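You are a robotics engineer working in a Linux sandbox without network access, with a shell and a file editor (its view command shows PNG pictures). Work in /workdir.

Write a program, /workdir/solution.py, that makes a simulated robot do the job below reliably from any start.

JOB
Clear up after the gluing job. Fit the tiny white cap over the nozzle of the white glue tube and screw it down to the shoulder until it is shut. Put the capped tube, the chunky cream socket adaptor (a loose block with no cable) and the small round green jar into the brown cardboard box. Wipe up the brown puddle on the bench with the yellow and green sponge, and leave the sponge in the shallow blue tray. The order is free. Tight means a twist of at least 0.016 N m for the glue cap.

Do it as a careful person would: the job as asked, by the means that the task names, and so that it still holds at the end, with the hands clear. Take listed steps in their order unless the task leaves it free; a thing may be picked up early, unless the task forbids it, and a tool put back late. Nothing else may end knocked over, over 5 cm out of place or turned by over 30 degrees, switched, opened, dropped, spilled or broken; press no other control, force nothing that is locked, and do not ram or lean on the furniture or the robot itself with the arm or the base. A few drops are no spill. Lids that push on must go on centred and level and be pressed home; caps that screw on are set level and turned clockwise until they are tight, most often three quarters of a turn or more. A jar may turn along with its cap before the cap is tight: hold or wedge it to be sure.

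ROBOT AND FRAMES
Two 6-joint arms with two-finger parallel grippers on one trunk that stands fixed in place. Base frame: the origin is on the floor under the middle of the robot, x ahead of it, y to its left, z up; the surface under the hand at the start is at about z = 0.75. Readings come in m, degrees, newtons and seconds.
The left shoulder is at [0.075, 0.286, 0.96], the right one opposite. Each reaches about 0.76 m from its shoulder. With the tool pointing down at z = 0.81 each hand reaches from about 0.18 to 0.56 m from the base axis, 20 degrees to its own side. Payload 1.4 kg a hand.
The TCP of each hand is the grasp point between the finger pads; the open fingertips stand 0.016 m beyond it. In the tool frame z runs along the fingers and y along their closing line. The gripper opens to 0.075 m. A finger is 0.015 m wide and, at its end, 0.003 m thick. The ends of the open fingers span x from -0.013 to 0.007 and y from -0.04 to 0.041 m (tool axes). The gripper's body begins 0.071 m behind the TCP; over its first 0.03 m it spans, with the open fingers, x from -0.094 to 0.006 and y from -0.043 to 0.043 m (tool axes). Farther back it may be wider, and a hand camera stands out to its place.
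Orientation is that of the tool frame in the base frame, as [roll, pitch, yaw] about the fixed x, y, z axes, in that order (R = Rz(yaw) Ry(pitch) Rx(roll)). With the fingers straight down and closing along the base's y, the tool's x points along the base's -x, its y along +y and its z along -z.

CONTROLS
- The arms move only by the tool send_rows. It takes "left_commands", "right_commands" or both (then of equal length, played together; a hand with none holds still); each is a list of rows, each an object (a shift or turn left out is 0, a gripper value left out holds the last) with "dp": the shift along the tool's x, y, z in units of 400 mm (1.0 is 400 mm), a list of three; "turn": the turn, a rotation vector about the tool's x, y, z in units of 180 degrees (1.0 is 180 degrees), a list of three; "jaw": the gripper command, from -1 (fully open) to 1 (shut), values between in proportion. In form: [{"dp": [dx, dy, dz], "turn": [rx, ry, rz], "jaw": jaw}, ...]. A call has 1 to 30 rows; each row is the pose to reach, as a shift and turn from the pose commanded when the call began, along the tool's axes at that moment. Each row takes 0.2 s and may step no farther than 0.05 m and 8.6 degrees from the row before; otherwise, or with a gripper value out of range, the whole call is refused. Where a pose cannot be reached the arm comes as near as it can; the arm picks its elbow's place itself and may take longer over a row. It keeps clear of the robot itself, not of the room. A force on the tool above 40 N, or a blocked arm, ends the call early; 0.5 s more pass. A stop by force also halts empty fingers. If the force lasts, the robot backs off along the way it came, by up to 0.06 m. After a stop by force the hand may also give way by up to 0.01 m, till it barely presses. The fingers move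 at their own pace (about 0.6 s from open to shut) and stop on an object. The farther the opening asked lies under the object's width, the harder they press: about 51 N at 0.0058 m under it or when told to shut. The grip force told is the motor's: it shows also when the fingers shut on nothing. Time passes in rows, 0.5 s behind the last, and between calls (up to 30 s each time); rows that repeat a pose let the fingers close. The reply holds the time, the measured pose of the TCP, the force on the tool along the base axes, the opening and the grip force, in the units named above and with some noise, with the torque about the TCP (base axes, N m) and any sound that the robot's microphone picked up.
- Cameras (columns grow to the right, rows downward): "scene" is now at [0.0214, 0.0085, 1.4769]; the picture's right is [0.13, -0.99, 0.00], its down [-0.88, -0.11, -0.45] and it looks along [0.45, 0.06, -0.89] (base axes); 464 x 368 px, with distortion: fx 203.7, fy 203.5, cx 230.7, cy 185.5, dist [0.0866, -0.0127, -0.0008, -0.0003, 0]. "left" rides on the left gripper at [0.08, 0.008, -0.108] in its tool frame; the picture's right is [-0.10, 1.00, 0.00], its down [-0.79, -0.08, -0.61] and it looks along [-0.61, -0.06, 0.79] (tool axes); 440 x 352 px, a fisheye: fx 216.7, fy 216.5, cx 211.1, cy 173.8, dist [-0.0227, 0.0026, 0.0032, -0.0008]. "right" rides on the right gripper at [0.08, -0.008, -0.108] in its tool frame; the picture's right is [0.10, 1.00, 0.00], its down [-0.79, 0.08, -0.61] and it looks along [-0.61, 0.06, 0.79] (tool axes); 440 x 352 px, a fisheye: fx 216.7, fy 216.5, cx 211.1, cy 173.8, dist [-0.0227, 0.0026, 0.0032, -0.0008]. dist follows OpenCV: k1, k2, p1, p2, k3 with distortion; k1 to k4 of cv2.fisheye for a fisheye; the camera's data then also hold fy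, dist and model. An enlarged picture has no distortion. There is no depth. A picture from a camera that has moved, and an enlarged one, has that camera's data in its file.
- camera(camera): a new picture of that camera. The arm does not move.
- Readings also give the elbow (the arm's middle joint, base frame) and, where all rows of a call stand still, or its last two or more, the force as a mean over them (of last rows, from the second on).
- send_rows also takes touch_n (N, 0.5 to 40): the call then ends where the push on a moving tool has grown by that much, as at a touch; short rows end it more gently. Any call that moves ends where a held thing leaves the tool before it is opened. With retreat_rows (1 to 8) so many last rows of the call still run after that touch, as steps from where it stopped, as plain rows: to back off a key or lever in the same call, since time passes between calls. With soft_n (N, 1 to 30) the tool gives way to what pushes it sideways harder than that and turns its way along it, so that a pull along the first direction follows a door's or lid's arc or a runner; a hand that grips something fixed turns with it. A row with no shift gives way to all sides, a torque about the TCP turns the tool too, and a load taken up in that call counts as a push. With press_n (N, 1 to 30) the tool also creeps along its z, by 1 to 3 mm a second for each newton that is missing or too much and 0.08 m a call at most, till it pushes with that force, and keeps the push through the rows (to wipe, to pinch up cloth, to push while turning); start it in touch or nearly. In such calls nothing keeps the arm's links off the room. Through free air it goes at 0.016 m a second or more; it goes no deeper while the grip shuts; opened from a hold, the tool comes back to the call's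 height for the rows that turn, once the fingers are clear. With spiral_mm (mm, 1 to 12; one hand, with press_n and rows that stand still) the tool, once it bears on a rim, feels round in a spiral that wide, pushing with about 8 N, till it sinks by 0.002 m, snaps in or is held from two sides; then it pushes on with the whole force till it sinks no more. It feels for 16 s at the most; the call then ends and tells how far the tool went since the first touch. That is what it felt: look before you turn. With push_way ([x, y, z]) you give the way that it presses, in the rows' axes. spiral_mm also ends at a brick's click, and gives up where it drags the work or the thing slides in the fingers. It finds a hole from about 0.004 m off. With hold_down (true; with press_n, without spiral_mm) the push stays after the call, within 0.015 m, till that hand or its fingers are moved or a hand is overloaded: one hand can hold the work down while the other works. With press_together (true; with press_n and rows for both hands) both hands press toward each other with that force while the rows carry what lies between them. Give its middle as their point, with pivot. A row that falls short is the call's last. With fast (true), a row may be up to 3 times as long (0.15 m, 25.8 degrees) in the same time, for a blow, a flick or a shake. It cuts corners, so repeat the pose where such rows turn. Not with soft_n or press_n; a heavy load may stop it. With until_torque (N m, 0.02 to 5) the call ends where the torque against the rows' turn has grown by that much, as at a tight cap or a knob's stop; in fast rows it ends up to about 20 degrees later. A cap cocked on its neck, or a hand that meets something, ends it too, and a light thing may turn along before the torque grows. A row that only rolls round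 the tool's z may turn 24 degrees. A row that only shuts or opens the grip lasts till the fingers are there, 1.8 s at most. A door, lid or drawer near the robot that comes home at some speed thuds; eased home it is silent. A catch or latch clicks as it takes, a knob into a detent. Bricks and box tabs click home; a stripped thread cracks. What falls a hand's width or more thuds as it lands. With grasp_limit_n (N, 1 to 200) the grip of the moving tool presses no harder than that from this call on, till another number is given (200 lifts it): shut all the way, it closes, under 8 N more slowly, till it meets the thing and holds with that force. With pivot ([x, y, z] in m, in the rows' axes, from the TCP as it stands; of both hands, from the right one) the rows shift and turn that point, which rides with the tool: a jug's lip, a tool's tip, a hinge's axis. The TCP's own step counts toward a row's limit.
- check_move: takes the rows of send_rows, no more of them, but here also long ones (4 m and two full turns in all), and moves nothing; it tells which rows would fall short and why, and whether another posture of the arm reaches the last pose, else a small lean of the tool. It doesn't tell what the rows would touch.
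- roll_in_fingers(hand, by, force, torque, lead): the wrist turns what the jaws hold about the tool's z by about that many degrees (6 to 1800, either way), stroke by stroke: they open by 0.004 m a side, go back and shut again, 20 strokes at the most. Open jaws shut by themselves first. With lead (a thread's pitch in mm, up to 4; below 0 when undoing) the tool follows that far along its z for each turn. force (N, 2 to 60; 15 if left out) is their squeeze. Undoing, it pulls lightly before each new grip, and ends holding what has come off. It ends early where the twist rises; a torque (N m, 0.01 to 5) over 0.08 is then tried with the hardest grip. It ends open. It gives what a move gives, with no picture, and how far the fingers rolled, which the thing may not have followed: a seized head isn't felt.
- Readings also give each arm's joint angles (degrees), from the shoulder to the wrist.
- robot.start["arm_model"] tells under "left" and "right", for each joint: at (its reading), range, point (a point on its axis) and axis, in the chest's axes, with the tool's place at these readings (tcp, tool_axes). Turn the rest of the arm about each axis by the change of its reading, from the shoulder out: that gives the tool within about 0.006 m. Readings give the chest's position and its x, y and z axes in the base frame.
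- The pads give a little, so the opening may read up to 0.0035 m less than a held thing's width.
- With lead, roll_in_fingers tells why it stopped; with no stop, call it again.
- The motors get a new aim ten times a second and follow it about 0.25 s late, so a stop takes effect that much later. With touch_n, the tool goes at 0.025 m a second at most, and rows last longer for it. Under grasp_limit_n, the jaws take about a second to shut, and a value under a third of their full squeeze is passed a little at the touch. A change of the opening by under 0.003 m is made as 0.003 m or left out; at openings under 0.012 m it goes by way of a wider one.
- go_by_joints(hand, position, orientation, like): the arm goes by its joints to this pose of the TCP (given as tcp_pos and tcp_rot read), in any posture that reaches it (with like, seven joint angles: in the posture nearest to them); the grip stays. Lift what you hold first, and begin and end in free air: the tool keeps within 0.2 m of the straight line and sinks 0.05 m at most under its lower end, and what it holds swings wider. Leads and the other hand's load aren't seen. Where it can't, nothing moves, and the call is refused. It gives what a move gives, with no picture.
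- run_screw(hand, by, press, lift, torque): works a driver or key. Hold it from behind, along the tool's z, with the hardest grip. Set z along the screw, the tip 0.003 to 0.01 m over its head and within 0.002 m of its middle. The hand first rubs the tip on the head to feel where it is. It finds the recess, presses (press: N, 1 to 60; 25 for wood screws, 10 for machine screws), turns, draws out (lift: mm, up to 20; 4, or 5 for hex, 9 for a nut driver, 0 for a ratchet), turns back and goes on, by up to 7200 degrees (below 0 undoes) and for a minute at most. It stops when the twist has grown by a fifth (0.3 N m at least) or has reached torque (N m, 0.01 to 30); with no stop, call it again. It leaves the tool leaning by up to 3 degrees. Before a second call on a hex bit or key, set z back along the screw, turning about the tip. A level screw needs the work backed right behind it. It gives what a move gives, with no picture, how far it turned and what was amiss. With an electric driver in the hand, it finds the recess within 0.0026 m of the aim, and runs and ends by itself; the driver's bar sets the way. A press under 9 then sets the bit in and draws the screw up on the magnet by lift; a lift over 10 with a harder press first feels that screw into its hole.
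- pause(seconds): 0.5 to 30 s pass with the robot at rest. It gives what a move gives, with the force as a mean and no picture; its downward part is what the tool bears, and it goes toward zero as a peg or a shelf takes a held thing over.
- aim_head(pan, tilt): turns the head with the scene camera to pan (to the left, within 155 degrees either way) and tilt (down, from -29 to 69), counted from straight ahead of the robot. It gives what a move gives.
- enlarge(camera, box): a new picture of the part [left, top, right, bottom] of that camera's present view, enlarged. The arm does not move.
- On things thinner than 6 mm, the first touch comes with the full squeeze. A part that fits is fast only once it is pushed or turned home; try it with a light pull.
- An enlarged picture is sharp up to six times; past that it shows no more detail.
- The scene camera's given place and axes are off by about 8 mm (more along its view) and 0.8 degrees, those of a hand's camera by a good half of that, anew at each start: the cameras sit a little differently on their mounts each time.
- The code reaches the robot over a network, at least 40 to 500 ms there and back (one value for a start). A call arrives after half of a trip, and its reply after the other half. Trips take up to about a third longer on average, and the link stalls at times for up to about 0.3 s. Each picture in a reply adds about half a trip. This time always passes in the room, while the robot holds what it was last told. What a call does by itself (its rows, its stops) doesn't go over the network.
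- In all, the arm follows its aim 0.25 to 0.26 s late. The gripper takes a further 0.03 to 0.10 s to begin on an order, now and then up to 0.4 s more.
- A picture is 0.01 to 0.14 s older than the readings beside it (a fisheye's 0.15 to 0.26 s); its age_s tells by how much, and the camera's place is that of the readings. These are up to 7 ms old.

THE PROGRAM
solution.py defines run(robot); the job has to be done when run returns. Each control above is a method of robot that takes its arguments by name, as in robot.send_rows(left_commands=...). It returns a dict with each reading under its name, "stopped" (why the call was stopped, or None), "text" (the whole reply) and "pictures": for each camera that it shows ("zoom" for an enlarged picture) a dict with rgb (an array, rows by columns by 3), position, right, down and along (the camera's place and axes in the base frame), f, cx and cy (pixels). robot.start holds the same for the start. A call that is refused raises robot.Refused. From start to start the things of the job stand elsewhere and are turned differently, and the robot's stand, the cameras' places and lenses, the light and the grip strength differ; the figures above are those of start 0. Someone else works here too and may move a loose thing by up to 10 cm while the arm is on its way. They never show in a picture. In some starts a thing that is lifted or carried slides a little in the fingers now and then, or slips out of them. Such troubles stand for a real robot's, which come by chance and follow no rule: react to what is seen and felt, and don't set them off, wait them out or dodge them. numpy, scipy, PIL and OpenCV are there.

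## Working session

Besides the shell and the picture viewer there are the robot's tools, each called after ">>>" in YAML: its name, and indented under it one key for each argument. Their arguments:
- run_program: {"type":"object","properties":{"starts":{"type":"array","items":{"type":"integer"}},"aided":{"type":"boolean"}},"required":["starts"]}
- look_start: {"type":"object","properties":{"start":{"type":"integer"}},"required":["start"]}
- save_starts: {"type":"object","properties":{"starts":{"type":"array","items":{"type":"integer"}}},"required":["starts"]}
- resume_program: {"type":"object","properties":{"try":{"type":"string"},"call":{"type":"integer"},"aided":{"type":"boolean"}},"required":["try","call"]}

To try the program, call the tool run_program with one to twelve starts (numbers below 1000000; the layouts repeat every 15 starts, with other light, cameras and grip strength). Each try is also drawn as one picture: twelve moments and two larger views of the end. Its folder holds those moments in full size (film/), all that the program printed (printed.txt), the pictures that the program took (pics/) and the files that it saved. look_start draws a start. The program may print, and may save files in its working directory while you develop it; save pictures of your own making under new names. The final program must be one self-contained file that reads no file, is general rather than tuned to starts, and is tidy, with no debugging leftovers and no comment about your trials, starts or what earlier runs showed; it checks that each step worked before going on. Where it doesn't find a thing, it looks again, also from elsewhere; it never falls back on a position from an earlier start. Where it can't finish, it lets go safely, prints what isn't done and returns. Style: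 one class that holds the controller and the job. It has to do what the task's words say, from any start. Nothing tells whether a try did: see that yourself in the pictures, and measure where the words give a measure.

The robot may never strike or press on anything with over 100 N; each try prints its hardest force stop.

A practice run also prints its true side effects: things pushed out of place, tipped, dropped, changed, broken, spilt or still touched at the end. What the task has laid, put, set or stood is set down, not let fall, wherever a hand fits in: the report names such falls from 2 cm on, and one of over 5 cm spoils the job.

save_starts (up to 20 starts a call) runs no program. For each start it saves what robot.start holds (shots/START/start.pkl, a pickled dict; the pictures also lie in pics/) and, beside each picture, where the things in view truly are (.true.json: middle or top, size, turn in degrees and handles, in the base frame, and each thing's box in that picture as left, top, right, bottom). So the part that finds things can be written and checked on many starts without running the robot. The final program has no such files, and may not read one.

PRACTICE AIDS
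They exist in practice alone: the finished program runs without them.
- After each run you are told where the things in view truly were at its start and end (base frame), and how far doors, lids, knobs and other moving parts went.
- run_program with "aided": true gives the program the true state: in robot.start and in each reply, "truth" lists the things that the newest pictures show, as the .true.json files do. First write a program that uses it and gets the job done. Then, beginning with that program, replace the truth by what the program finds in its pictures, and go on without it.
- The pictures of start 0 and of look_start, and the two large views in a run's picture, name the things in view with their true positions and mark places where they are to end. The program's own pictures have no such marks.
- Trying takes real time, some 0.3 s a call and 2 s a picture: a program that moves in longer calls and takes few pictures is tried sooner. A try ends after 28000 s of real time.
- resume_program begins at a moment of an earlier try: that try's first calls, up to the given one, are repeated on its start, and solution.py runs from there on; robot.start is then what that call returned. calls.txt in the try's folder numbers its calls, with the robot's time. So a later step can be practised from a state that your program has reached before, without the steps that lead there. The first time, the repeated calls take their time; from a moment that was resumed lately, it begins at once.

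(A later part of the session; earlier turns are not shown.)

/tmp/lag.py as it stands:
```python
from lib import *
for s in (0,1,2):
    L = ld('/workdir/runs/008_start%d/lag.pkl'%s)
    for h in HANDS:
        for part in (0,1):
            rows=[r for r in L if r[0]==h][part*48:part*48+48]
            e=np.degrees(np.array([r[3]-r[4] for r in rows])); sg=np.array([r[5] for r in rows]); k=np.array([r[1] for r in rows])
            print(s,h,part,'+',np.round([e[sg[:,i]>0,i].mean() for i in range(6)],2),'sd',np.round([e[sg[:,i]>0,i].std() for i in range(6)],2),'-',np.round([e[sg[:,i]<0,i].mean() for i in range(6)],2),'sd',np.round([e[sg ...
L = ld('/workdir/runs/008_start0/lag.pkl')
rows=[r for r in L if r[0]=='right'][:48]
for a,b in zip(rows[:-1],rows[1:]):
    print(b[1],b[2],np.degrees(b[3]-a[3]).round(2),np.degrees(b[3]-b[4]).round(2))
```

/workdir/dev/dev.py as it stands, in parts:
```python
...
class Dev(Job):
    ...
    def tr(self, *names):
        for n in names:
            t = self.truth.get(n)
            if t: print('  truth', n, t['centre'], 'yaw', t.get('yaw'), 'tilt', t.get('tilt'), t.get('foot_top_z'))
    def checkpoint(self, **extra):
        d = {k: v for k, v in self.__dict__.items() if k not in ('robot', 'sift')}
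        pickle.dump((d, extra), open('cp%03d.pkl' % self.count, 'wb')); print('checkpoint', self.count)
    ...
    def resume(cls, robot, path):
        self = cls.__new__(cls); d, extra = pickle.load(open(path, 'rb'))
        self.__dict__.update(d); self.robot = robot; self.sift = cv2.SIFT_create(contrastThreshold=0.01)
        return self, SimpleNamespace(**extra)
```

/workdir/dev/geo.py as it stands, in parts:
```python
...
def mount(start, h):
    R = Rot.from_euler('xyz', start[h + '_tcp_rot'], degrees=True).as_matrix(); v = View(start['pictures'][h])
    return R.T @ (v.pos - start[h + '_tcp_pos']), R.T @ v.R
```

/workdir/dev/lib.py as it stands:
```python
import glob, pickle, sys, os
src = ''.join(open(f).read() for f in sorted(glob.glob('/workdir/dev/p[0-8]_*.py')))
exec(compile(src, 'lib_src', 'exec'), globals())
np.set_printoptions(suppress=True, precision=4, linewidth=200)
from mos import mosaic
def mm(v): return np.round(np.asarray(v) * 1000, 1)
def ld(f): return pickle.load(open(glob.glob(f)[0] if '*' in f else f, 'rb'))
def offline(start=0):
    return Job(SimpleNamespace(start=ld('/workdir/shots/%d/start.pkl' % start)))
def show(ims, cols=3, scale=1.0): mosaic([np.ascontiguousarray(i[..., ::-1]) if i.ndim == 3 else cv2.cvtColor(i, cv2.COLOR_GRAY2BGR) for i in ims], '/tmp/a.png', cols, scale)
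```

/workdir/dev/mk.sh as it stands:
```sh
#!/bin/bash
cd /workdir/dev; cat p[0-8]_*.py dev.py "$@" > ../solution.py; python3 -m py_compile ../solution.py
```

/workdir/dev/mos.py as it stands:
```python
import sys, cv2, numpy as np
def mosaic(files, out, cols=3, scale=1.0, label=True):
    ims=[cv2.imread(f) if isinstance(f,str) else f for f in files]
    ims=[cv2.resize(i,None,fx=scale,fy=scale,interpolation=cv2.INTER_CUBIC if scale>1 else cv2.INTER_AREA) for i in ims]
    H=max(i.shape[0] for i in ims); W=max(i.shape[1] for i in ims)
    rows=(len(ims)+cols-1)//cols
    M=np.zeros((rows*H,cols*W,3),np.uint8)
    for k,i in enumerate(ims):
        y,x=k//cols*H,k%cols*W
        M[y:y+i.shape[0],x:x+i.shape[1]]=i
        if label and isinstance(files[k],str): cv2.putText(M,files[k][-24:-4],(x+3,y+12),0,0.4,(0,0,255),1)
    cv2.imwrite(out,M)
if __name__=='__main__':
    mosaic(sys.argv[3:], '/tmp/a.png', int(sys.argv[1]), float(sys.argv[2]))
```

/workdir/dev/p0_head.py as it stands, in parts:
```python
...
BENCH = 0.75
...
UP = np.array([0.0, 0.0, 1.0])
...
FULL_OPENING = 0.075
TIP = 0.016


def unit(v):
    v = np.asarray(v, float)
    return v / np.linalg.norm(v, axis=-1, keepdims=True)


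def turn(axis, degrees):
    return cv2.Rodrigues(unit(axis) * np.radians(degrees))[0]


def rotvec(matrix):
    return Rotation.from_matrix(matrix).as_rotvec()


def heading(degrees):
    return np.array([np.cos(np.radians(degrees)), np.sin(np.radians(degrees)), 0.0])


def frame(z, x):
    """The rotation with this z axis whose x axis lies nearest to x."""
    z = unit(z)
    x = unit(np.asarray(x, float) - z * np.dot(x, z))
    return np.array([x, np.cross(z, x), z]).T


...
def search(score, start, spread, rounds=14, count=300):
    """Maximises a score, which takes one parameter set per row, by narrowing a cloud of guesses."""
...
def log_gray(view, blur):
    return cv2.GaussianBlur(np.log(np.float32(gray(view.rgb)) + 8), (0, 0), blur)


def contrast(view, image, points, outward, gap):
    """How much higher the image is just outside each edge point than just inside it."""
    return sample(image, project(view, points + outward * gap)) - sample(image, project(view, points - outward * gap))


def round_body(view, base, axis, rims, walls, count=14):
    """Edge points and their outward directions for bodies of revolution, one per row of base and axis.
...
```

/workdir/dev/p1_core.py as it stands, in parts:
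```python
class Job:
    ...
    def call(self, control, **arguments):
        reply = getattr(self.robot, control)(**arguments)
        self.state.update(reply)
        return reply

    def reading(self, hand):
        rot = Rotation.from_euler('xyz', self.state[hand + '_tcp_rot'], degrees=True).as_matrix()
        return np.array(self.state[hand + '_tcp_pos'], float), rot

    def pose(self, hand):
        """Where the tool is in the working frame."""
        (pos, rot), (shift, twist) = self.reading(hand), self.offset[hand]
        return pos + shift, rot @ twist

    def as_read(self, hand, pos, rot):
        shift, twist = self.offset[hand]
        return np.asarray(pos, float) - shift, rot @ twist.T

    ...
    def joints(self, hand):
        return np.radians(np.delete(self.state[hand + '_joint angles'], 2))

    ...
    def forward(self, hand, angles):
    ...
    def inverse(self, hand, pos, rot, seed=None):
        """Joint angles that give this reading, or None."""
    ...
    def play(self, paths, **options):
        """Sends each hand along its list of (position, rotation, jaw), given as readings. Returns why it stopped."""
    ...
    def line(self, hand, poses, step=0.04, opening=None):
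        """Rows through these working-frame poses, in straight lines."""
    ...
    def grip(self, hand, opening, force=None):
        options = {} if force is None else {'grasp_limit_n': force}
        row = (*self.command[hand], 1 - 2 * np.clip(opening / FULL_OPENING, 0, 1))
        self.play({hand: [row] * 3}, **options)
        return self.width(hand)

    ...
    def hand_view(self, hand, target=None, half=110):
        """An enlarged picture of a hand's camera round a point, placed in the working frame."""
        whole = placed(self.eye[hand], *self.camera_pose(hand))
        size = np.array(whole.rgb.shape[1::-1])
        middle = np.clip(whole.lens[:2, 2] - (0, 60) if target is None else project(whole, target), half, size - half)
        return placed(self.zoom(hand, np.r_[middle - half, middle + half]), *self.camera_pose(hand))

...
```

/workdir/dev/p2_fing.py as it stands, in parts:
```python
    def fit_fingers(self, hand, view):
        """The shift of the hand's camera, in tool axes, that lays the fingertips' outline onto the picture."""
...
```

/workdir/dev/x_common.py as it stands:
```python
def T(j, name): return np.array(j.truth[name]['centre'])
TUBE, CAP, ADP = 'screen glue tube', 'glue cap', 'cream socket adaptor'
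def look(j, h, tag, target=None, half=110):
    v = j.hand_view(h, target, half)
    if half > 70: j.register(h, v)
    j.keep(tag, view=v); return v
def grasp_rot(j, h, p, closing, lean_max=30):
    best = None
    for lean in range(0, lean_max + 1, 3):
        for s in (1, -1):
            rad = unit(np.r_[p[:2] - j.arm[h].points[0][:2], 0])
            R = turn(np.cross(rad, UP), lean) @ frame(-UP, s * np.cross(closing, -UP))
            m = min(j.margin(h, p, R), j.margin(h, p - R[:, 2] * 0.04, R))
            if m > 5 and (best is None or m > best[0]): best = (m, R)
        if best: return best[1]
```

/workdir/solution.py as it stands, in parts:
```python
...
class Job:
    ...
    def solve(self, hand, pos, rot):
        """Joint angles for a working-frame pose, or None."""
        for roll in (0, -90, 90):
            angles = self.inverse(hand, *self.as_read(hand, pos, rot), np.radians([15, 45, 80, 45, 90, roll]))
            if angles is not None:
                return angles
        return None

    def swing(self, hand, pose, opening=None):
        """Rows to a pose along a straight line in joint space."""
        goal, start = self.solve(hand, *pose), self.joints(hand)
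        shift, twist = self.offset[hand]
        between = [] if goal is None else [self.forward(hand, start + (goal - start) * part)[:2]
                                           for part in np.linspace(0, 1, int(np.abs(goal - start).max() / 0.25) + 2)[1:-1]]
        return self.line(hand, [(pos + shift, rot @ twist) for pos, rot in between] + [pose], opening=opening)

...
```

```bash
cd /workdir/dev; echo $PYTHONPATH; cp /tmp/lag.py t3.py; python3 t3.py
```

```text
0 left 0 + [0.18 0.45 0.33 0.2  0.36 0.31] sd [0.11 0.14 0.2  0.14 0.16 0.15] - [-0.2  -0.72 -0.26 -0.35 -0.39 -0.24] sd [0.09 0.16 0.18 0.21 0.1  0.13]
0 left 1 + [0.19 0.68 0.33 0.06 0.36 0.32] sd [0.09 0.21 0.27 0.21 0.13 0.14] - [-0.15 -0.96 -0.27 -0.28 -0.34 -0.22] sd [0.08 0.18 0.36 0.26 0.11 0.1 ]
0 right 0 + [0.26 0.66 0.14 0.41 0.43 0.31] sd [0.08 0.17 0.28 0.21 0.09 0.11] - [-0.15 -0.79 -0.53 -0.12 -0.34 -0.36] sd [0.07 0.2  0.34 0.19 0.12 0.13]
0 right 1 + [0.24 0.44 0.35 0.31 0.47 0.36] sd [0.1  0.2  0.2  0.17 0.1  0.14] - [-0.15 -0.67 -0.39 -0.35 -0.35 -0.35] sd [0.1  0.14 0.2  0.17 0.16 0.17]
1 left 0 + [0.22 0.38 0.35 0.33 0.31 0.25] sd [0.1  0.21 0.21 0.17 0.16 0.15] - [-0.25 -0.7  -0.35 -0.26 -0.28 -0.24] sd [0.12 0.14 0.36 0.17 0.12 0.2 ]
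1 left 1 + [0.17 0.65 0.29 0.17 0.27 0.19] sd [0.08 0.19 0.28 0.24 0.13 0.13] - [-0.25 -0.96 -0.37 -0.14 -0.29 -0.25] sd [0.08 0.16 0.31 0.2  0.11 0.14]
1 right 0 + [0.18 0.69 0.23 0.24 0.37 0.3 ] sd [0.09 0.2  0.29 0.18 0.12 0.13] - [-0.24 -0.83 -0.34 -0.2  -0.38 -0.29] sd [0.07 0.24 0.33 0.21 0.14 0.13]
1 right 1 + [0.2  0.43 0.27 0.22 0.44 0.4 ] sd [0.12 0.13 0.15 0.15 0.14 0.18] - [-0.19 -0.59 -0.39 -0.16 -0.36 -0.3 ] sd [0.11 0.12 0.17 0.12 0.13 0.16]
2 left 0 + [0.16 0.44 0.36 0.21 0.32 0.4 ] sd [0.13 0.22 0.26 0.12 0.13 0.19] - [-0.18 -0.72 -0.33 -0.2  -0.37 -0.34] sd [0.1  0.21 0.22 0.21 0.11 0.17]
2 left 1 + [0.1  0.71 0.16 0.31 0.35 0.31] sd [0.12 0.19 0.42 0.28 0.13 0.15] - [-0.21 -0.82 -0.37 -0.28 -0.38 -0.32] sd [0.09 0.32 0.28 0.22 0.16 0.16]
2 right 0 + [0.27 0.65 0.19 0.47 0.32 0.33] sd [0.15 0.21 0.48 0.28 0.1  0.16] - [-0.16 -0.9  -0.51 -0.19 -0.34 -0.22] sd [0.1  0.24 0.37 0.27 0.18 0.19]
2 right 1 + [0.26 0.41 0.39 0.26 0.31 0.32] sd [0.12 0.18 0.26 0.14 0.11 0.16] - [-0.22 -0.75 -0.39 -0.32 -0.32 -0.26] sd [0.12 0.13 0.15 0.2  0.15 0.15]
1 1 [ 0.44  1.46 -0.69 -0.93  0.33 -0.84] [ 0.25  0.85 -0.65  0.28  0.56 -0.42]
2 1 [ 1.04  1.36 -1.07 -0.64  0.37 -1.75] [ 0.2   0.63 -0.69  0.06  0.44 -0.47]
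3 1 [ 0.16  1.05 -0.93 -0.3   0.98 -1.56] [ 0.13  0.46 -0.16 -0.26  0.37 -0.46]
4 1 [-1.5 -2.5  2.5  2.5 -2.   2.5] [-0.25 -0.61 -0.32  0.63 -0.4   0.24]
5 1 [-0.3  -0.33  1.57  1.58 -1.28  0.96] [-0.14 -0.65 -0.18  0.51 -0.31  0.43]
6 1 [-0.33 -1.22  1.49  1.74 -0.35  0.97] [-0.21 -0.94  0.22  0.33 -0.24  0.37]
7 1 [-0.91 -1.62  1.26  0.59 -1.14  0.54] [-0.27 -0.4  -0.58  0.72 -0.29  0.18]
8 1 [-1.5 -2.5 -2.5 -2.5  2.  -2.5] [-0.11 -0.99 -0.51  0.13  0.52 -0.29]
9 1 [-0.22 -1.21 -0.81 -1.36  1.   -0.89] [ 0.   -0.45 -1.15  0.35  0.52 -0.42]
10 1 [-1.08 -0.59 -0.61 -0.32  0.49 -1.42] [-0.12 -0.93 -0.01 -0.28  0.45 -0.38]
11 1 [-0.68 -1.54 -1.36 -0.78  0.73 -0.79] [-0.04 -0.61 -0.7  -0.05  0.38 -0.45]
12 1 [ 1.5  2.5  2.5  2.5 -2.   2.5] [ 0.38  0.94 -0.05  0.65 -0.28  0.41]
13 1 [ 0.78  1.    0.32  0.98 -0.43  0.41] [ 0.35  0.56  0.16  0.46 -0.28  0.19]
14 1 [ 1.05  0.84  0.67  1.56 -0.32  1.37] [ 0.23  0.47  0.22 -0.07 -0.35  0.08]
15 1 [ 0.72  1.31  1.03  0.69 -0.67  1.71] [ 0.24  0.64 -0.03  0.54 -0.2   0.39]
16 3 [ 1.5 -2.5  2.5 -2.5  2.  -2.5] [ 0.29 -1.05  0.1  -0.22  0.36 -0.37]
17 3 [ 0.84 -0.91  0.53 -1.65  0.18 -0.69] [ 0.32 -0.85  0.18 -0.21  0.25 -0.27]
18 3 [ 0.47 -1.42  0.24 -0.91  0.64 -0.96] [ 0.23 -1.15  0.12 -0.3   0.25 -0.49]
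19 3 [ 0.95 -1.37  1.16 -0.66  1.16 -0.6 ] [ 0.33 -0.74  0.21 -0.13  0.53 -0.24]
20 3 [-1.5  2.5 -2.5  2.5 -2.   2.5] [-0.06  0.66 -0.72  0.4  -0.12  0.27]
21 3 [-0.27  1.02 -0.43  1.35 -0.51  0.41] [-0.21  0.81 -0.62  0.28 -0.44  0.3 ]
22 3 [-1.04  1.47 -1.27  1.55 -1.36  0.24] [-0.23  0.77 -0.73  0.49 -0.39  0.26]
23 3 [-0.4   0.36 -1.39  1.24 -0.94  0.25] [-0.25  0.98 -1.12  0.82 -0.5   0.3 ]
24 3 [-1.5 -2.5 -2.5 -2.5 -2.   2.5] [-0.15 -0.73 -0.85 -0.03 -0.37  0.18]
25 3 [-0.91 -0.3  -0.35 -1.74 -1.12  0.74] [-0.17 -0.68 -0.64  0.04 -0.51  0.43]
26 3 [-1.01 -1.2  -0.39 -0.38 -0.76  0.35] [-0.07 -0.76  0.08 -0.05 -0.35  0.43]
27 3 [-0.76 -1.31 -0.46 -0.24 -0.24  1.74] [-0.14 -0.87 -0.17 -0.11 -0.12  0.3 ]
28 3 [ 1.5  2.5  2.5 -2.5  2.  -2.5] [ 0.31  0.57  0.58 -0.39  0.43 -0.34]
29 3 [ 1.05  0.93  1.54 -0.29  0.65 -1.1 ] [ 0.25  0.45  0.46  0.04  0.48 -0.18]
30 3 [ 0.18  0.28  0.54 -0.42  1.42 -0.2 ] [ 0.23  0.55  0.48 -0.21  0.49 -0.18]
31 3 [ 0.38  1.12  1.49 -0.63  0.52 -1.52] [ 0.33  0.43  0.29 -0.03  0.45 -0.22]
32 6 [-1.5  2.5 -2.5  2.5 -2.   2.5] [-0.11  0.89 -0.74  0.31 -0.36  0.3 ]
33 6 [-0.32  1.45 -0.64  1.66 -0.82  0.69] [-0.06  0.84 -0.5   0.43 -0.38  0.35]
34 6 [-0.92  0.28 -1.52  1.5  -1.34  1.26] [-0.23  0.71 -0.76  0.53 -0.52  0.35]
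35 6 [-0.32  0.77 -1.07  0.88 -0.32  1.75] [-0.14  0.58 -0.38  0.22 -0.18  0.6 ]
36 6 [ 1.5 -2.5  2.5  2.5  2.  -2.5] [ 0.27 -0.83  0.21  0.17  0.44 -0.4 ]
37 6 [ 0.58 -1.22  0.81  1.78  0.68 -0.68] [ 0.24 -0.49 -0.37  0.24  0.4  -0.35]
38 6 [ 0.74 -0.65  1.34  0.55  0.57 -1.07] [ 0.3  -0.67 -0.09  0.41  0.44 -0.37]
39 6 [ 0.21 -0.54  1.79  1.36  1.27 -0.28] [ 0.29 -0.72  0.27  0.21  0.57 -0.19]
40 6 [ 1.5  2.5 -2.5 -2.5 -2.   2.5] [ 0.25  0.81 -0.81 -0.09 -0.19  0.2 ]
41 6 [ 0.57  1.48 -1.23 -1.1  -1.27  0.52] [ 0.24  0.46 -0.19 -0.29 -0.32  0.4 ]
42 6 [ 0.81  1.09 -0.88 -1.67 -1.26  0.55] [ 0.17  0.44  0.11 -0.16 -0.55  0.31]
43 6 [ 0.65  1.68 -0.2  -0.46 -1.08  0.83] [ 0.29  0.5  -0.17  0.02 -0.4   0.23]
44 6 [-1.5 -2.5  2.5 -2.5  2.  -2.5] [-0.1  -1.11  0.42 -0.45  0.47 -0.29]
45 6 [-0.97 -1.65  1.65 -0.36  0.64 -0.93] [-0.16 -0.97  0.33 -0.34  0.48 -0.21]
46 6 [-0.14 -0.46  0.7  -1.05  0.62 -1.61] [-0.15 -0.93  0.26 -0.34  0.32 -0.58]
47 6 [-0.88 -1.28  0.87 -0.24  0.38 -1.4 ] [-0.23 -0.91  0.4  -0.27  0.32 -0.39]
```

```bash
cd /workdir/dev; cat > t3.py <<'E'
from lib import *
for f in sorted(glob.glob('/workdir/runs/006_start0/k*.pkl')):
    d=ld(f); print(f[-14:], d['view'].rgb.shape, d['view'].lens[0,0].round())
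print(d['truth']['screen glue tube']); print(d['truth']['glue cap'])
ims=[ld(f)['view'].rgb for f in sorted(glob.glob('/workdir/runs/006_start0/k*.pkl'))]
show([cv2.resize(i,(400,400),interpolation=cv2.INTER_AREA) for i in ims],4)
E
python3 t3.py; tail -30 ../runs/006_start0/printed.txt | cut -c1-220
```

```text
rt0/k009_r.pkl (440, 440, 3) 290.0
/k010_rcap.pkl (440, 440, 3) 1216.0
rt0/k012_r.pkl (440, 440, 3) 290.0
t0/k017_rg.pkl (440, 440, 3) 624.0
rt0/k022_r.pkl (440, 440, 3) 290.0
rt0/k026_l.pkl (440, 440, 3) 290.0
k027_ltube.pkl (440, 440, 3) 675.0
t0/k031_lg.pkl (440, 440, 3) 624.0
t0/k034_lp.pkl (440, 440, 3) 625.0
rt0/k036_r.pkl (440, 440, 3) 290.0
/k037_rcap.pkl (440, 440, 3) 1178.0
/k041_rcap.pkl (440, 440, 3) 1237.0
k043_rcapg.pkl (440, 440, 3) 1237.0
k045_rcapg.pkl (440, 440, 3) 1247.0
{'name': 'screen glue tube', 'centre': [0.393, 0.034, 0.758], 'size': [0.026, 0.039, 0.102], 'yaw': 101.0, 'tilt': 82, 'foot_top_z': [0.739, 0.778]}
{'name': 'glue cap', 'centre': [0.497, -0.17, 0.8], 'size': [0.012, 0.011, 0.019], 'yaw': 90.0, 'tilt': 1, 'foot_top_z': [0.791, 0.81]}
  reg right 200 [ 2.3 -6.3 -1.9] [ 0.18  2.7  -3.37]
  truth screen glue tube [0.401, 0.003, 0.758] yaw 94.0 tilt 82 [0.739, 0.778]
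  truth cream socket adaptor [0.511, -0.064, 0.769] yaw 90.0 tilt 0 [0.75, 0.788]
#23 32s send_rows r at [ 361.3 -278.3  899.4] err [ 1.3  1.7 -0.6] F [5.8, 1.1, 1.0] w 0.0554 0.0  
#24 37s send_rows l at [400.8 -12.6 852.1] err [2.  0.4 4.1] F [-8.2, 9.1, -2.1] w 0.075 0.0  
  fingers left [-0.  -3.  -1.9] 0.7604912519454956
  reg left 168 [ 2.6  4.8 -3.5] [2.19 3.04 0.4 ]
#28 40s send_rows l at [400.7 -11.5 767.6] err [ 1.9  1.5 -0.4] F [6.3, -6.2, -1.6] w 0.06 0.1  
#29 41s send_rows l at [398.7 -12.6 766.8] err [ 1.7  1.9 -0.8] F [-0.2, 0.9, -0.6] w 0.06 0.2  
[ 0.1 -0.4  1.2]
#30 44s send_rows l at [397.6 -11.6 767.1] err [ 0.6  2.9 -0.5] F [1.1, -1.1, 0.0] w 0.0314 13.3  {'grasp_limit_n': 15}
  truth screen glue tube [0.399, 0.003, 0.758] yaw 95.0 tilt 82 [0.739, 0.778]
#32 46s send_rows l at [398.2 -11.1 828.7] err [-0.6  1.9 -9.3] F [-1.5, 1.5, -1.1] w 0.0174 0.0 stopped in row 4 (left hand): the held thing left the tool; the commanded pose is now the measured one 
    TEXT ['stopped in row 4 (left hand): the held thing left the tool; the commanded pose is now the measured one']
#33 50s send_rows l at [330.1  -4.4 886. ] err [-0.2 -0.1 -4. ] F [1.9, -1.9, -0.2] w 0.0 2.5  
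  truth screen glue tube [0.393, 0.034, 0.758] yaw 101.0 tilt 82 [0.739, 0.778]
[[ 0. -1.  0.]
 [-1.  0.  0.]
 [ 0.  0. -1.]]
#35 54s send_rows r at [ 497.1 -174.6  809.6] err [ 0.1 -0.6  2.1] F [-3.8, -1.4, 0.0] w 0.0254 0.0  
  reg right 253 [-0.9 -3.9 -0.6] [-0.71  2.33 -3.15]
cap [ 496.7 -174.6  750. ] 0.544336848864275
#38 56s send_rows r at [ 498.8 -171.5  778.5] err [2.1 3.1 6. ] F [0.5, 0.5, 1.3] w 0.0254 0.1  
#39 57s send_rows r at [ 494.3 -175.2  774.3] err [-0.3  2.6  1.1] F [1.6, -0.2, 0.3] w 0.0254 0.1  
#40 58s send_rows r at [ 496.2 -174.6  774.7] err [-0.8  2.6  1.6] F [-9.0, -3.7, 1.0] w 0.0254 0.0  
[ 0.5 -0.  -2.2]
#42 61s send_rows r at [ 496.9 -175.1  773.8] err [-0.1  2.1  0.7] F [-2.3, -1.1, 0.5] w 0.0064 34.3  {'grasp_limit_n': 15}
  truth glue cap [0.5, -0.17, 0.76] yaw 90.0 tilt 0 [0.75, 0.769]
#44 63s send_rows r at [ 493.6 -175.1  814.9] err [-3.1 -0.5 -7.6] F [-5.1, -2.0, -1.4] w 0.0064 34.8  
  truth glue cap [0.497, -0.17, 0.8] yaw 90.0 tilt 1 [0.791, 0.81]
```

View /tmp/a.png

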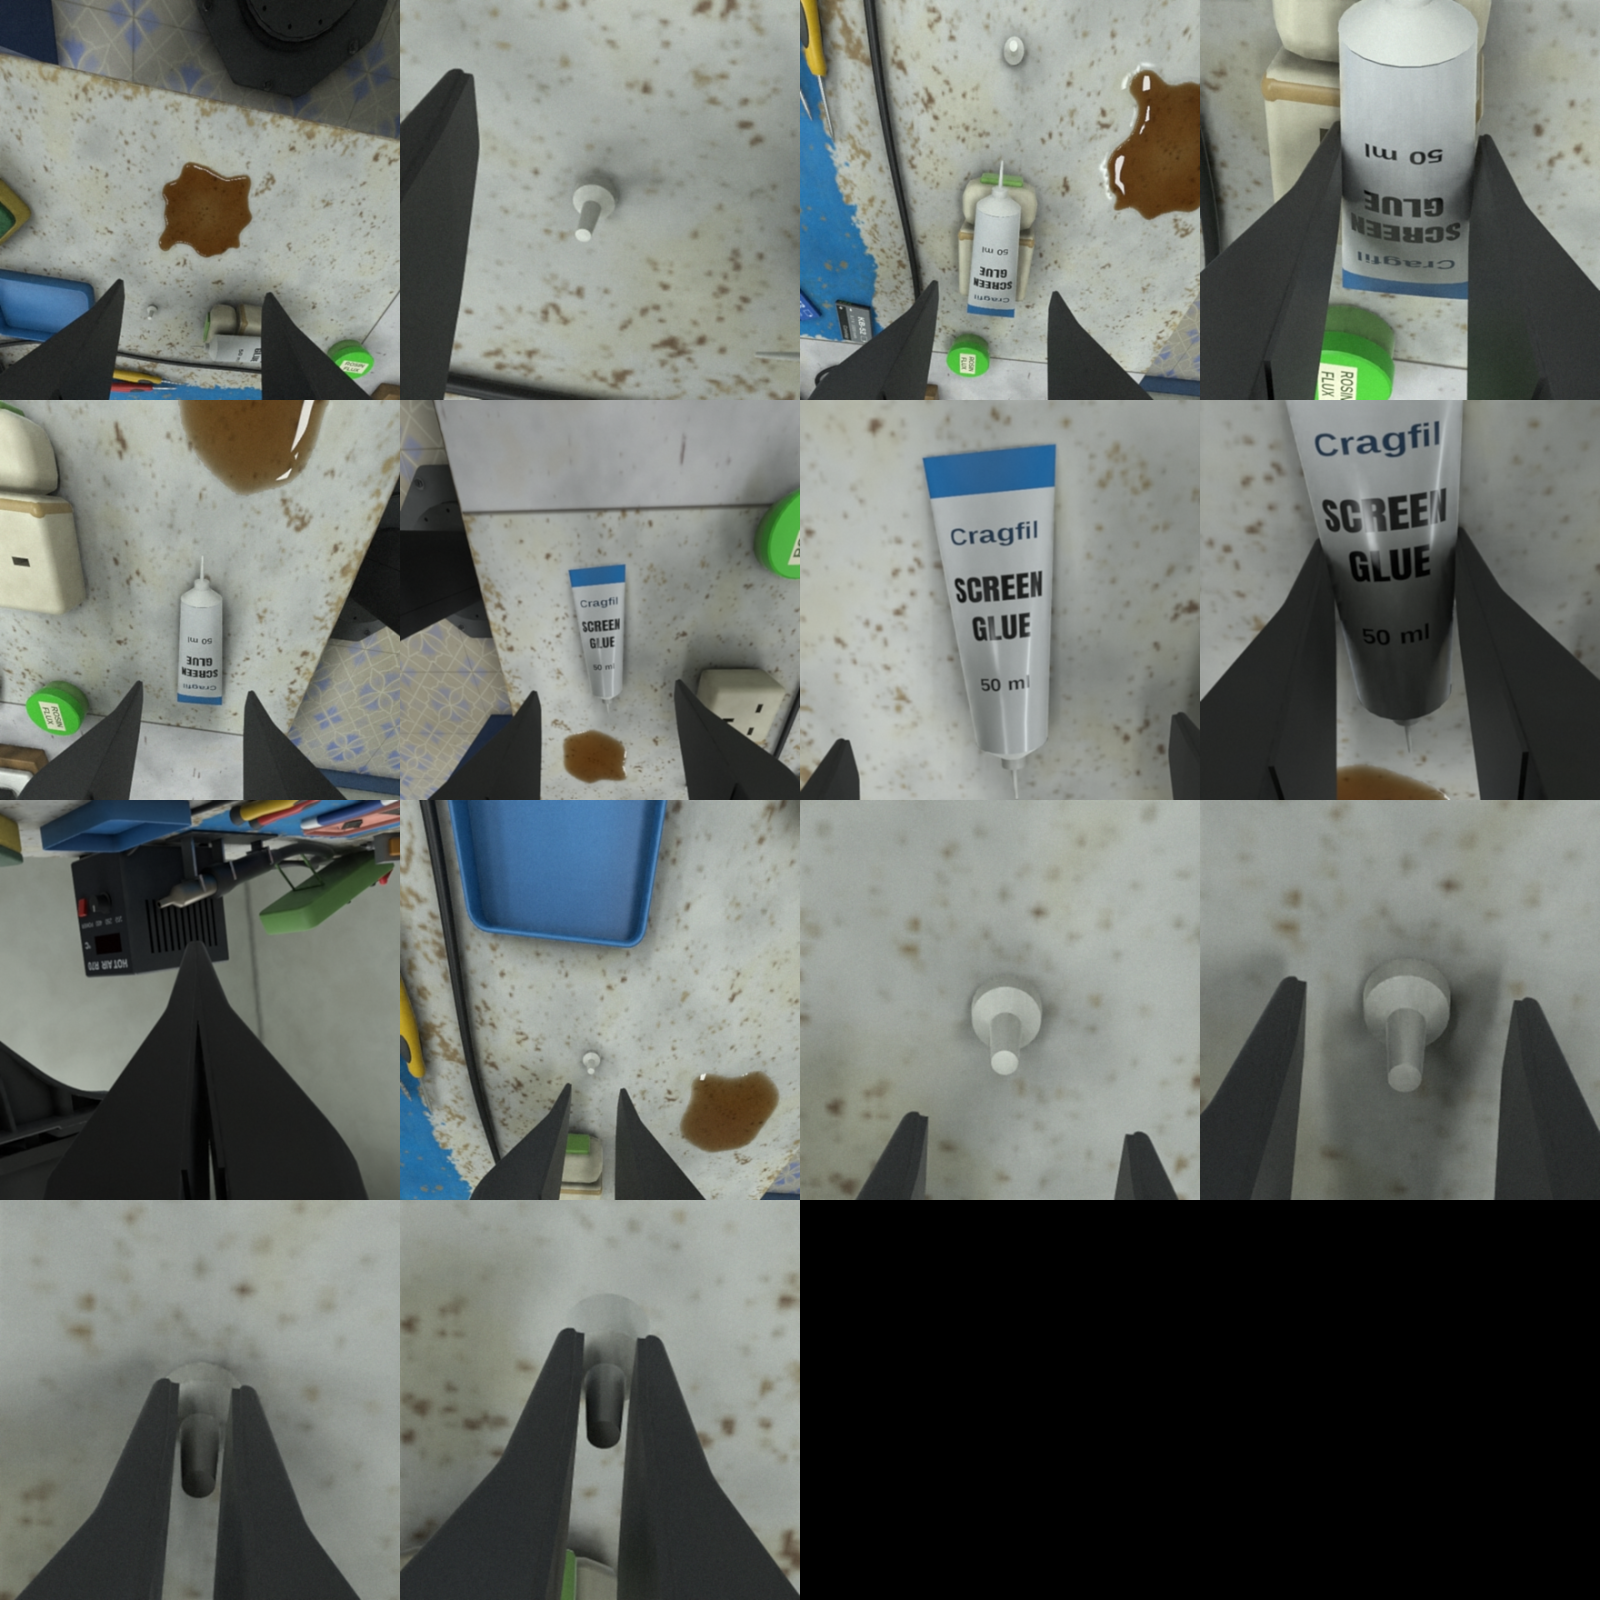

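```bash
cd /workdir/dev; sed -n '/checkpoint/,$p' ../runs/007_start0/printed.txt | cut -c1-200; cat > t3.py <<'E'
from lib import *
fs=sorted(glob.glob('/workdir/runs/007_start0/k*_lg.pkl'))
show([cv2.resize(ld(f)['view'].rgb,(330,330),interpolation=cv2.INTER_AREA) for f in fs],3)
E
python3 t3.py
```

```text
checkpoint 29
  fingers left [-0.  -3.  -1.9] 0.7835869789123535
  reg left 165 [ 2.4  5.1 -3.7] [2.23 3.07 0.44]
approach [ 0.5 -0.3  1.4]
0.012 15 0.0317 13.2
None 0.0317 [394.9  -9.3 809.9]
  truth screen glue tube [0.397, 0.003, 0.803] yaw 94.0 tilt 83 [0.783, 0.822]
  truth screen glue tube [0.399, 0.001, 0.758] yaw 97.0 tilt 82 [0.739, 0.778]
approach [-0.   0.3 -0.6]
0.012 15 0.0315 8.7
None 0.0315 [394.3 -13.  807.3]
  truth screen glue tube [0.396, 0.0, 0.799] yaw 92.0 tilt 83 [0.78, 0.818]
  truth screen glue tube [0.4, -0.003, 0.758] yaw 98.0 tilt 82 [0.739, 0.778]
approach [-0.3 -0.2  0.3]
0.02 10 0.0299 11.4
None 0.0298 [395.9 -23.4 805.5]
  truth screen glue tube [0.396, -0.001, 0.797] yaw 86.0 tilt 84 [0.778, 0.815]
  truth screen glue tube [0.4, -0.004, 0.758] yaw 98.0 tilt 82 [0.739, 0.778]
approach [ 0.  -0.6  1.2]
0.0 10 0.033 12.9
None 0.033 [394.4  -5.5 808.2]
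  truth screen glue tube [0.398, -0.004, 0.8] yaw 95.0 tilt 83 [0.781, 0.819]
  truth screen glue tube [0.401, -0.007, 0.758] yaw 100.0 tilt 82 [0.739, 0.778]
approach [-0.1 -0.5 -0.3]
0.012 25 0.031 23.6
None 0.031 [398.2 -21.4 805.6]
  truth screen glue tube [0.399, -0.007, 0.797] yaw 96.0 tilt 83 [0.778, 0.816]
  truth screen glue tube [0.402, -0.01, 0.758] yaw 101.0 tilt 82 [0.739, 0.778]
approach [ 0.4 -0.3  0.2]
0.02 25 0.0299 22.5
stopped in row 3 (left hand): the held thing left the tool; the commanded pose is now the measured one 0.0 [402.3 -34.  809.3]
  truth screen glue tube [0.396, -0.005, 0.758] yaw 103.0 tilt 82 [0.739, 0.778]
  truth screen glue tube [0.396, -0.005, 0.758] yaw 103.0 tilt 82 [0.739, 0.778]
```

View /tmp/a.png

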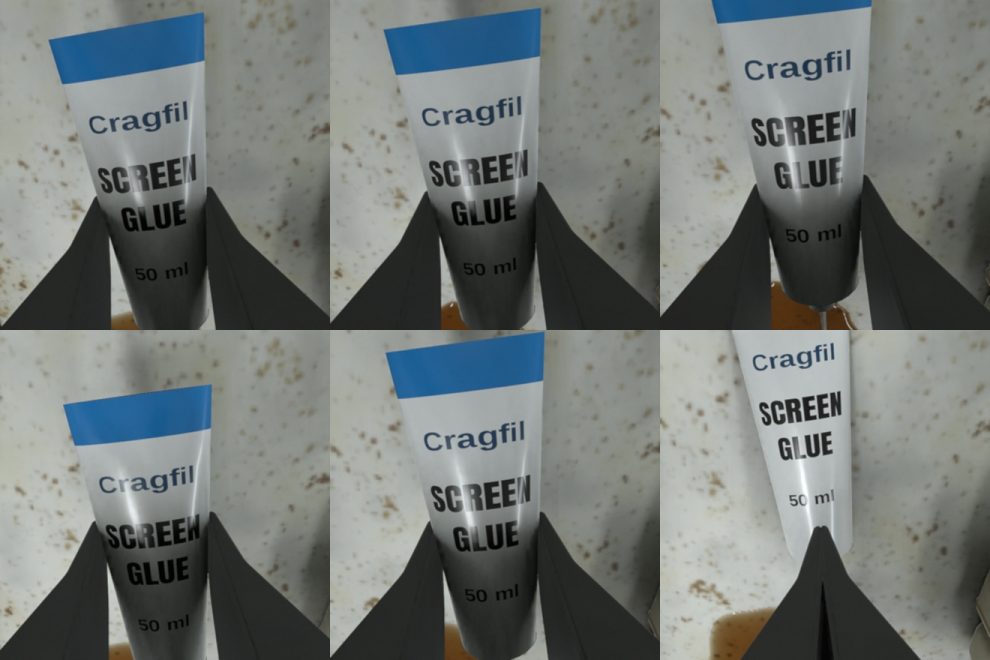

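```bash
cd /workdir/dev; cat >> p0_head.py <<'E'
E
python3 - <<'E'
import re
s=open('p0_head.py').read()
s=s.replace("TIP = 0.016\n","TIP = 0.016\nJOINT_LAG = np.radians([0.2, 0.68, 0.32, 0.25, 0.34, 0.3])\nJOINT_SAG = np.radians([0.0, -0.1, -0.04, 0.0, 0.0, 0.0])\n")
open('p0_head.py','w').write(s)
E
cat > p3_move.py <<'E'

    def solve(self, hand, pos, rot):
        """Joint angles for a working-frame pose, or None."""
        for roll in (0, -90, 90):
            angles = self.inverse(hand, *self.as_read(hand, pos, rot), np.radians([15, 45, 80, 45, 90, roll]))
            if angles is not None:
                return angles
        return None

    def swing(self, hand, pose, opening=None):
        """Rows to a pose along a straight line in joint space."""
        goal, start = self.solve(hand, *pose), self.joints(hand)
        shift, twist = self.offset[hand]
        between = [] if goal is None else [self.forward(hand, start + (goal - start) * part)[:2]
                                           for part in np.linspace(0, 1, int(np.abs(goal - start).max() / 0.25) + 2)[1:-1]]
        return self.line(hand, [(pos + shift, rot @ twist) for pos, rot in between] + [pose], opening=opening)

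    def angles(self, hand):
        """The joint angles at which the arm's model gives the tool's reading."""
        angles = self.inverse(hand, *self.reading(hand), self.joints(hand))
        return self.joints(hand) if angles is None else angles

    def steer(self, hand, poses, step=0.03, opening=None):
        """Rows in straight lines, with each joint led by the lag that its friction causes."""
        self.command[hand], held = self.reading(hand), self.command[hand]
        path, self.command[hand] = self.line(hand, poses, step, opening), held
        rows, last = [], self.angles(hand)
        for pos, rot, jaw in path:
            angles = self.inverse(hand, pos, rot, last)
            if angles is None:
                rows.append((pos, rot, jaw))
                continue
            lead = JOINT_LAG * np.clip((angles - last) / 0.002, -1, 1) + JOINT_SAG
            rows.append((*self.forward(hand, angles + lead)[:2], jaw))
            last = angles
        return self.spaced(hand, rows)

    def spaced(self, hand, rows):
        """The rows, with more of them between any that lie too far apart."""
        path, (origin, axes) = [], self.command[hand]
        for pos, rot, jaw in rows:
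            spin = rotvec(rot @ axes.T)
            count = int(max(np.linalg.norm(pos - origin) / 0.048, np.degrees(np.linalg.norm(spin)) / 8.4)) + 1
            path += [(origin + (pos - origin) * part, cv2.Rodrigues(spin * part)[0] @ axes, jaw)
                     for part in np.arange(1, count + 1) / count]
            origin, axes = pos, rot
        return path

    def glide(self, hand, *poses, step=0.03, opening=None, **options):
        return self.play({hand: self.steer(hand, poses, step, opening)}, **options)

    def trim(self, hand, pos, point=(0, 0, 0), across=0.0006, along=0.0015, tries=6):
        """Brings a point of the tool to a place with the shoulder and the wrist, which stick less than the elbow."""
        for _ in range(tries):
            now, rot = self.pose(hand)
            error = pos - now - rot @ point
            sideways, depth = np.linalg.norm((error @ rot)[:2]), abs(error @ rot[:, 2])
            if sideways < across and depth < along:
                break
            angles = self.angles(hand)
            at, _, points, axes = self.forward(hand, angles)
            effect = rot.T @ np.cross(axes, at + rot @ point - points).T
            used, rows = ([3, 4], [0, 1]) if depth < along else ([1, 3, 4], [0, 1, 2])
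            change = np.zeros(6)
            change[used] = np.linalg.solve(effect[np.ix_(rows, used)], (error @ rot)[rows])
            change = np.clip(change, -0.04, 0.04)
            lead = JOINT_LAG * np.clip(change / 0.001, -1, 1) + JOINT_SAG
            self.play({hand: self.spaced(hand, [(*self.forward(hand, angles + change + lead)[:2], self.jaw[hand])])})
        now, rot = self.pose(hand)
        return pos - now - rot @ point

    def calibrate(self, hand, view):
        shift, quality = self.fit_fingers(hand, view)
        self.mount[hand] = (self.mount[hand][0] + shift, self.mount[hand][1])
        print('  fingers', hand, mm(shift), quality)

    def fit_cap(self, view, guess, spread):
        def score(guesses):
            base = np.c_[guesses, np.full(len(guesses), BENCH)]
            points, outward = round_body(view, base, np.broadcast_to(UP, base.shape),
                                         [(0.0044, 0.0056, -140, 140), (0.019, 0.002, -180, 154), (0.0044, 0.0024, -80, 80)],
                                         [(0.006, 0.0024, 0.017, 0.002)])
            sign = np.repeat([-1, -1, 1, 1], 14)
            return np.tanh(sign * contrast(view, image, points, outward, gap) / 0.12).mean(1)
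        for gap, spread, count in ((0.001, spread, 1500), (0.0003, 0.0005, 100)):
            image = log_gray(view, gap * view.lens[0, 0] / np.linalg.norm(view.pos - np.r_[guess[:2], BENCH]) * 0.5)
            guess, quality = search(score, guess[:2], [spread] * 2, count=count, rounds=8)
        return np.r_[guess, BENCH], quality
E
cat > t3.py <<'E'
from lib import *
j=offline(0)
for G in ([0.38,-0.10,0.85],[0.38,-0.14,0.85],[0.40,-0.14,0.85],[0.42,-0.10,0.85]):
  G=np.array(G)
  for tilt in (0,5,10,15,20):
    rad=unit(np.r_[G[:2]-np.array([0.06,0.3]),0])
    RL=turn(np.cross(UP,rad),tilt)@frame(rad,-UP)
    q=j.solve('left',G,RL)
    ax=-RL[:,0]*np.cos(np.radians(7))-RL[:,2]*np.sin(np.radians(7))
    out=[]
    for az in (-60,-90,-120,-150,-180):
        R=frame(-ax,heading(az)); p=G+ax*0.045
        qr=j.solve('right',p,R); out.append(None if qr is None else np.degrees(qr).round().astype(int).tolist())
    print(G,tilt,None if q is None else np.degrees(q).round(),ax.round(2),out[1],out[3],[o is not None for o in out])
E
python3 t3.py
```

```text
[ 0.38 -0.1   0.85] 0 None [-0.08  0.1   0.99] [41, 31, 85, 64, 97, -49] [35, 35, 79, 66, 97, 5] [True, True, True, True, True]
[ 0.38 -0.1   0.85] 5 [ 51.  43. 133. -81.  90.  -0.] [-0.02  0.03  1.  ] [38, 31, 85, 64, 92, -52] [33, 35, 78, 67, 92, 3] [True, True, True, True, True]
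[ 0.38 -0.1   0.85] 10 [ 51.  38. 132. -71.  90.  -0.] [ 0.03 -0.04  1.  ] [36, 31, 84, 65, 87, -54] [30, 36, 77, 68, 87, 0] [True, True, True, True, True]
[ 0.38 -0.1   0.85] 15 [ 51.  35. 130. -60.  90.  -0.] [ 0.09 -0.11  0.99] [33, 31, 83, 66, 82, -57] [28, 37, 76, 69, 82, -2] [True, True, True, True, True]
[ 0.38 -0.1   0.85] 20 [ 51.  32. 128. -50.  90.  -0.] [ 0.14 -0.18  0.97] [30, 32, 82, 68, 77, -59] [26, 38, 74, 71, 77, -5] [True, True, True, True, True]
[ 0.38 -0.14  0.85] 0 [ 54.  49. 125. -84.  90.   0.] [-0.07  0.1   0.99] [36, 26, 93, 61, 97, -53] [31, 30, 86, 63, 97, 1] [True, True, True, True, True]
[ 0.38 -0.14  0.85] 5 [ 54.  45. 125. -75.  90.  -0.] [-0.02  0.03  1.  ] [34, 26, 93, 62, 92, -56] [28, 30, 85, 64, 92, -2] [True, True, True, True, True]
[ 0.38 -0.14  0.85] 10 [ 54.  42. 124. -66.  90.  -0.] [ 0.03 -0.04  1.  ] [31, 26, 92, 63, 87, -59] [25, 31, 84, 65, 87, -5] [True, True, True, True, True]
[ 0.38 -0.14  0.85] 15 [ 54.  39. 122. -56.  90.  -0.] [ 0.08 -0.11  0.99] [28, 27, 90, 64, 82, -62] [23, 33, 82, 67, 82, -7] [True, True, True, True, True]
[ 0.38 -0.14  0.85] 20 [ 54.  37. 119. -46.  90.  -0.] [ 0.13 -0.18  0.97] [25, 28, 89, 66, 77, -64] [20, 34, 81, 69, 77, -10] [True, True, True, True, True]
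[ 0.4  -0.14  0.85] 0 [ 52.  50. 122. -82.  90.   0.] [-0.07  0.1   0.99] [35, 29, 88, 62, 97, -55] [29, 34, 81, 65, 97, -1] [True, True, True, True, True]
[ 0.4  -0.14  0.85] 5 [ 52.  46. 122. -73.  90.  -0.] [-0.02  0.03  1.  ] [32, 29, 87, 63, 92, -58] [27, 34, 79, 66, 92, -3] [True, True, True, True, True]
[ 0.4  -0.14  0.85] 10 [ 52.  43. 121. -64.  90.  -0.] [ 0.03 -0.04  1.  ] [29, 30, 86, 65, 87, -61] [24, 36, 77, 68, 87, -6] [True, True, True, True, True]
[ 0.4  -0.14  0.85] 15 [ 52.  40. 119. -54.  90.  -0.] [ 0.09 -0.11  0.99] [27, 31, 84, 67, 82, -63] [22, 37, 75, 70, 82, -8] [True, True, True, True, True]
[ 0.4  -0.14  0.85] 20 [ 52.  38. 116. -44.  90.  -0.] [ 0.14 -0.18  0.97] [24, 32, 82, 69, 77, -65] [20, 39, 72, 72, 78, -11] [True, True, True, True, True]
[ 0.42 -0.1   0.85] 0 [ 48.  49. 127. -86.  90.   0.] [-0.08  0.09  0.99] [37, 38, 75, 67, 97, -52] [32, 42, 66, 70, 97, 2] [True, True, True, True, True]
[ 0.42 -0.1   0.85] 5 [ 48.  45. 126. -76.  90.  -0.] [-0.02  0.03  1.  ] [35, 38, 73, 68, 92, -55] [30, 44, 64, 72, 92, 0] [True, True, True, True, True]
[ 0.42 -0.1   0.85] 10 [ 48.  41. 125. -66.  90.  -0.] [ 0.04 -0.04  1.  ] [33, 39, 71, 70, 87, -57] [28, 45, 61, 74, 87, -2] [True, True, True, True, True]
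[ 0.42 -0.1   0.85] 15 [ 48.  38. 123. -56.  90.  -0.] [ 0.09 -0.1   0.99] [30, 40, 69, 73, 82, -60] [26, 47, 58, 77, 82, -5] [True, True, True, True, True]
[ 0.42 -0.1   0.85] 20 [ 48.  36. 121. -46.  90.  -0.] [ 0.15 -0.17  0.97] [28, 42, 66, 75, 77, -62] [24, 50, 54, 80, 78, -7] [True, True, True, True, True]
```

```bash
cd /workdir/dev; cat > e7.py <<'E'
def run(robot):
    j, x = Dev.resume(robot, '/workdir/runs/007_start0/cp029.pkl'); off, cm = x.off, x.cm
    tube = T(j, TUBE) + off; n = -heading(j.truth[TUBE]['yaw']); n = n * np.sign(-n[1])
    g = tube + n * 0.012; g[2] = BENCH + TIP + 0.0015
    R = frame(-UP, -n)
    j.play({'left': j.swing('left', (g + [0, 0, 0.07], R), opening=0.06)})
    v = j.hand_view('left', j.pose('left')[0], 75); j.calibrate('left', v); look(j, 'left', 'l')
    j.glide('left', (g + [0, 0, 0.004], R)); print(mm(j.trim('left', g)))
    j.grip('left', 0, 20)
    j.glide('left', (g + [0, 0, 0.05], R), step=0.02); look(j, 'left', 'lg', g, 70); j.tr(TUBE)
    G = np.array([0.38, -0.13, 0.85]); rad = unit(np.r_[G[:2] - np.array([0.06, 0.3]), 0])
    RL = turn(np.cross(UP, rad), 12) @ frame(rad, -UP)
    j.play({'left': j.swing('left', (G - rad * 0.08, RL))})
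    look(j, 'left', 'lp', j.pose('left')[0], 70); j.tr(TUBE)
    g = cm + [0, 0, 0.0075 + TIP]
    R = frame(-UP, heading(-110))
    j.play({'right': j.swing('right', (g - R[:, 2] * 0.03, R), opening=0.025)})
    look(j, 'right', 'r'); v = look(j, 'right', 'rcap', cm, 37)
    cm, q = j.fit_cap(v, cm, 0.003); print('cap', mm(cm), q); g = cm + [0, 0, 0.0075 + TIP]
    j.glide('right', (g + [0, 0, 0.002], R), step=0.015); print(mm(j.trim('right', g)))
    v = look(j, 'right', 'rcap', cm, 37); cm, q = j.fit_cap(v, cm, 0.002); print('cap', mm(cm), q)
    j.grip('right', 0, 15); look(j, 'right', 'rcapg', cm, 37); j.tr(CAP)
    p, R = j.pose('right'); capbase, capaxis = R.T @ (cm - p), R.T @ UP; print(mm(capbase), capaxis)
    j.glide('right', (g + [0, 0, 0.15], R), step=0.02); look(j, 'right', 'rcapg', j.pose('right')[0] + R[:, 2] * 0.012, 37); j.tr(CAP)
    j.glide('left', (G, RL))
    R = frame(-UP, heading(-120))
    j.glide('right', (G + [0, 0, 0.085], R))
    look(j, 'right', 'r'); look(j, 'right', 'rm', G + [0, 0, 0.04], 40); look(j, 'left', 'lm', G + [0, 0, 0.05], 40); j.tr(TUBE, CAP)
    j.call('camera', camera='left'); j.call('camera', camera='right'); j.call('camera', camera='scene')
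    j.checkpoint(off=off, capbase=capbase, capaxis=capaxis)
E
./mk.sh x_common.py e7.py
```

```text
(no output)
```

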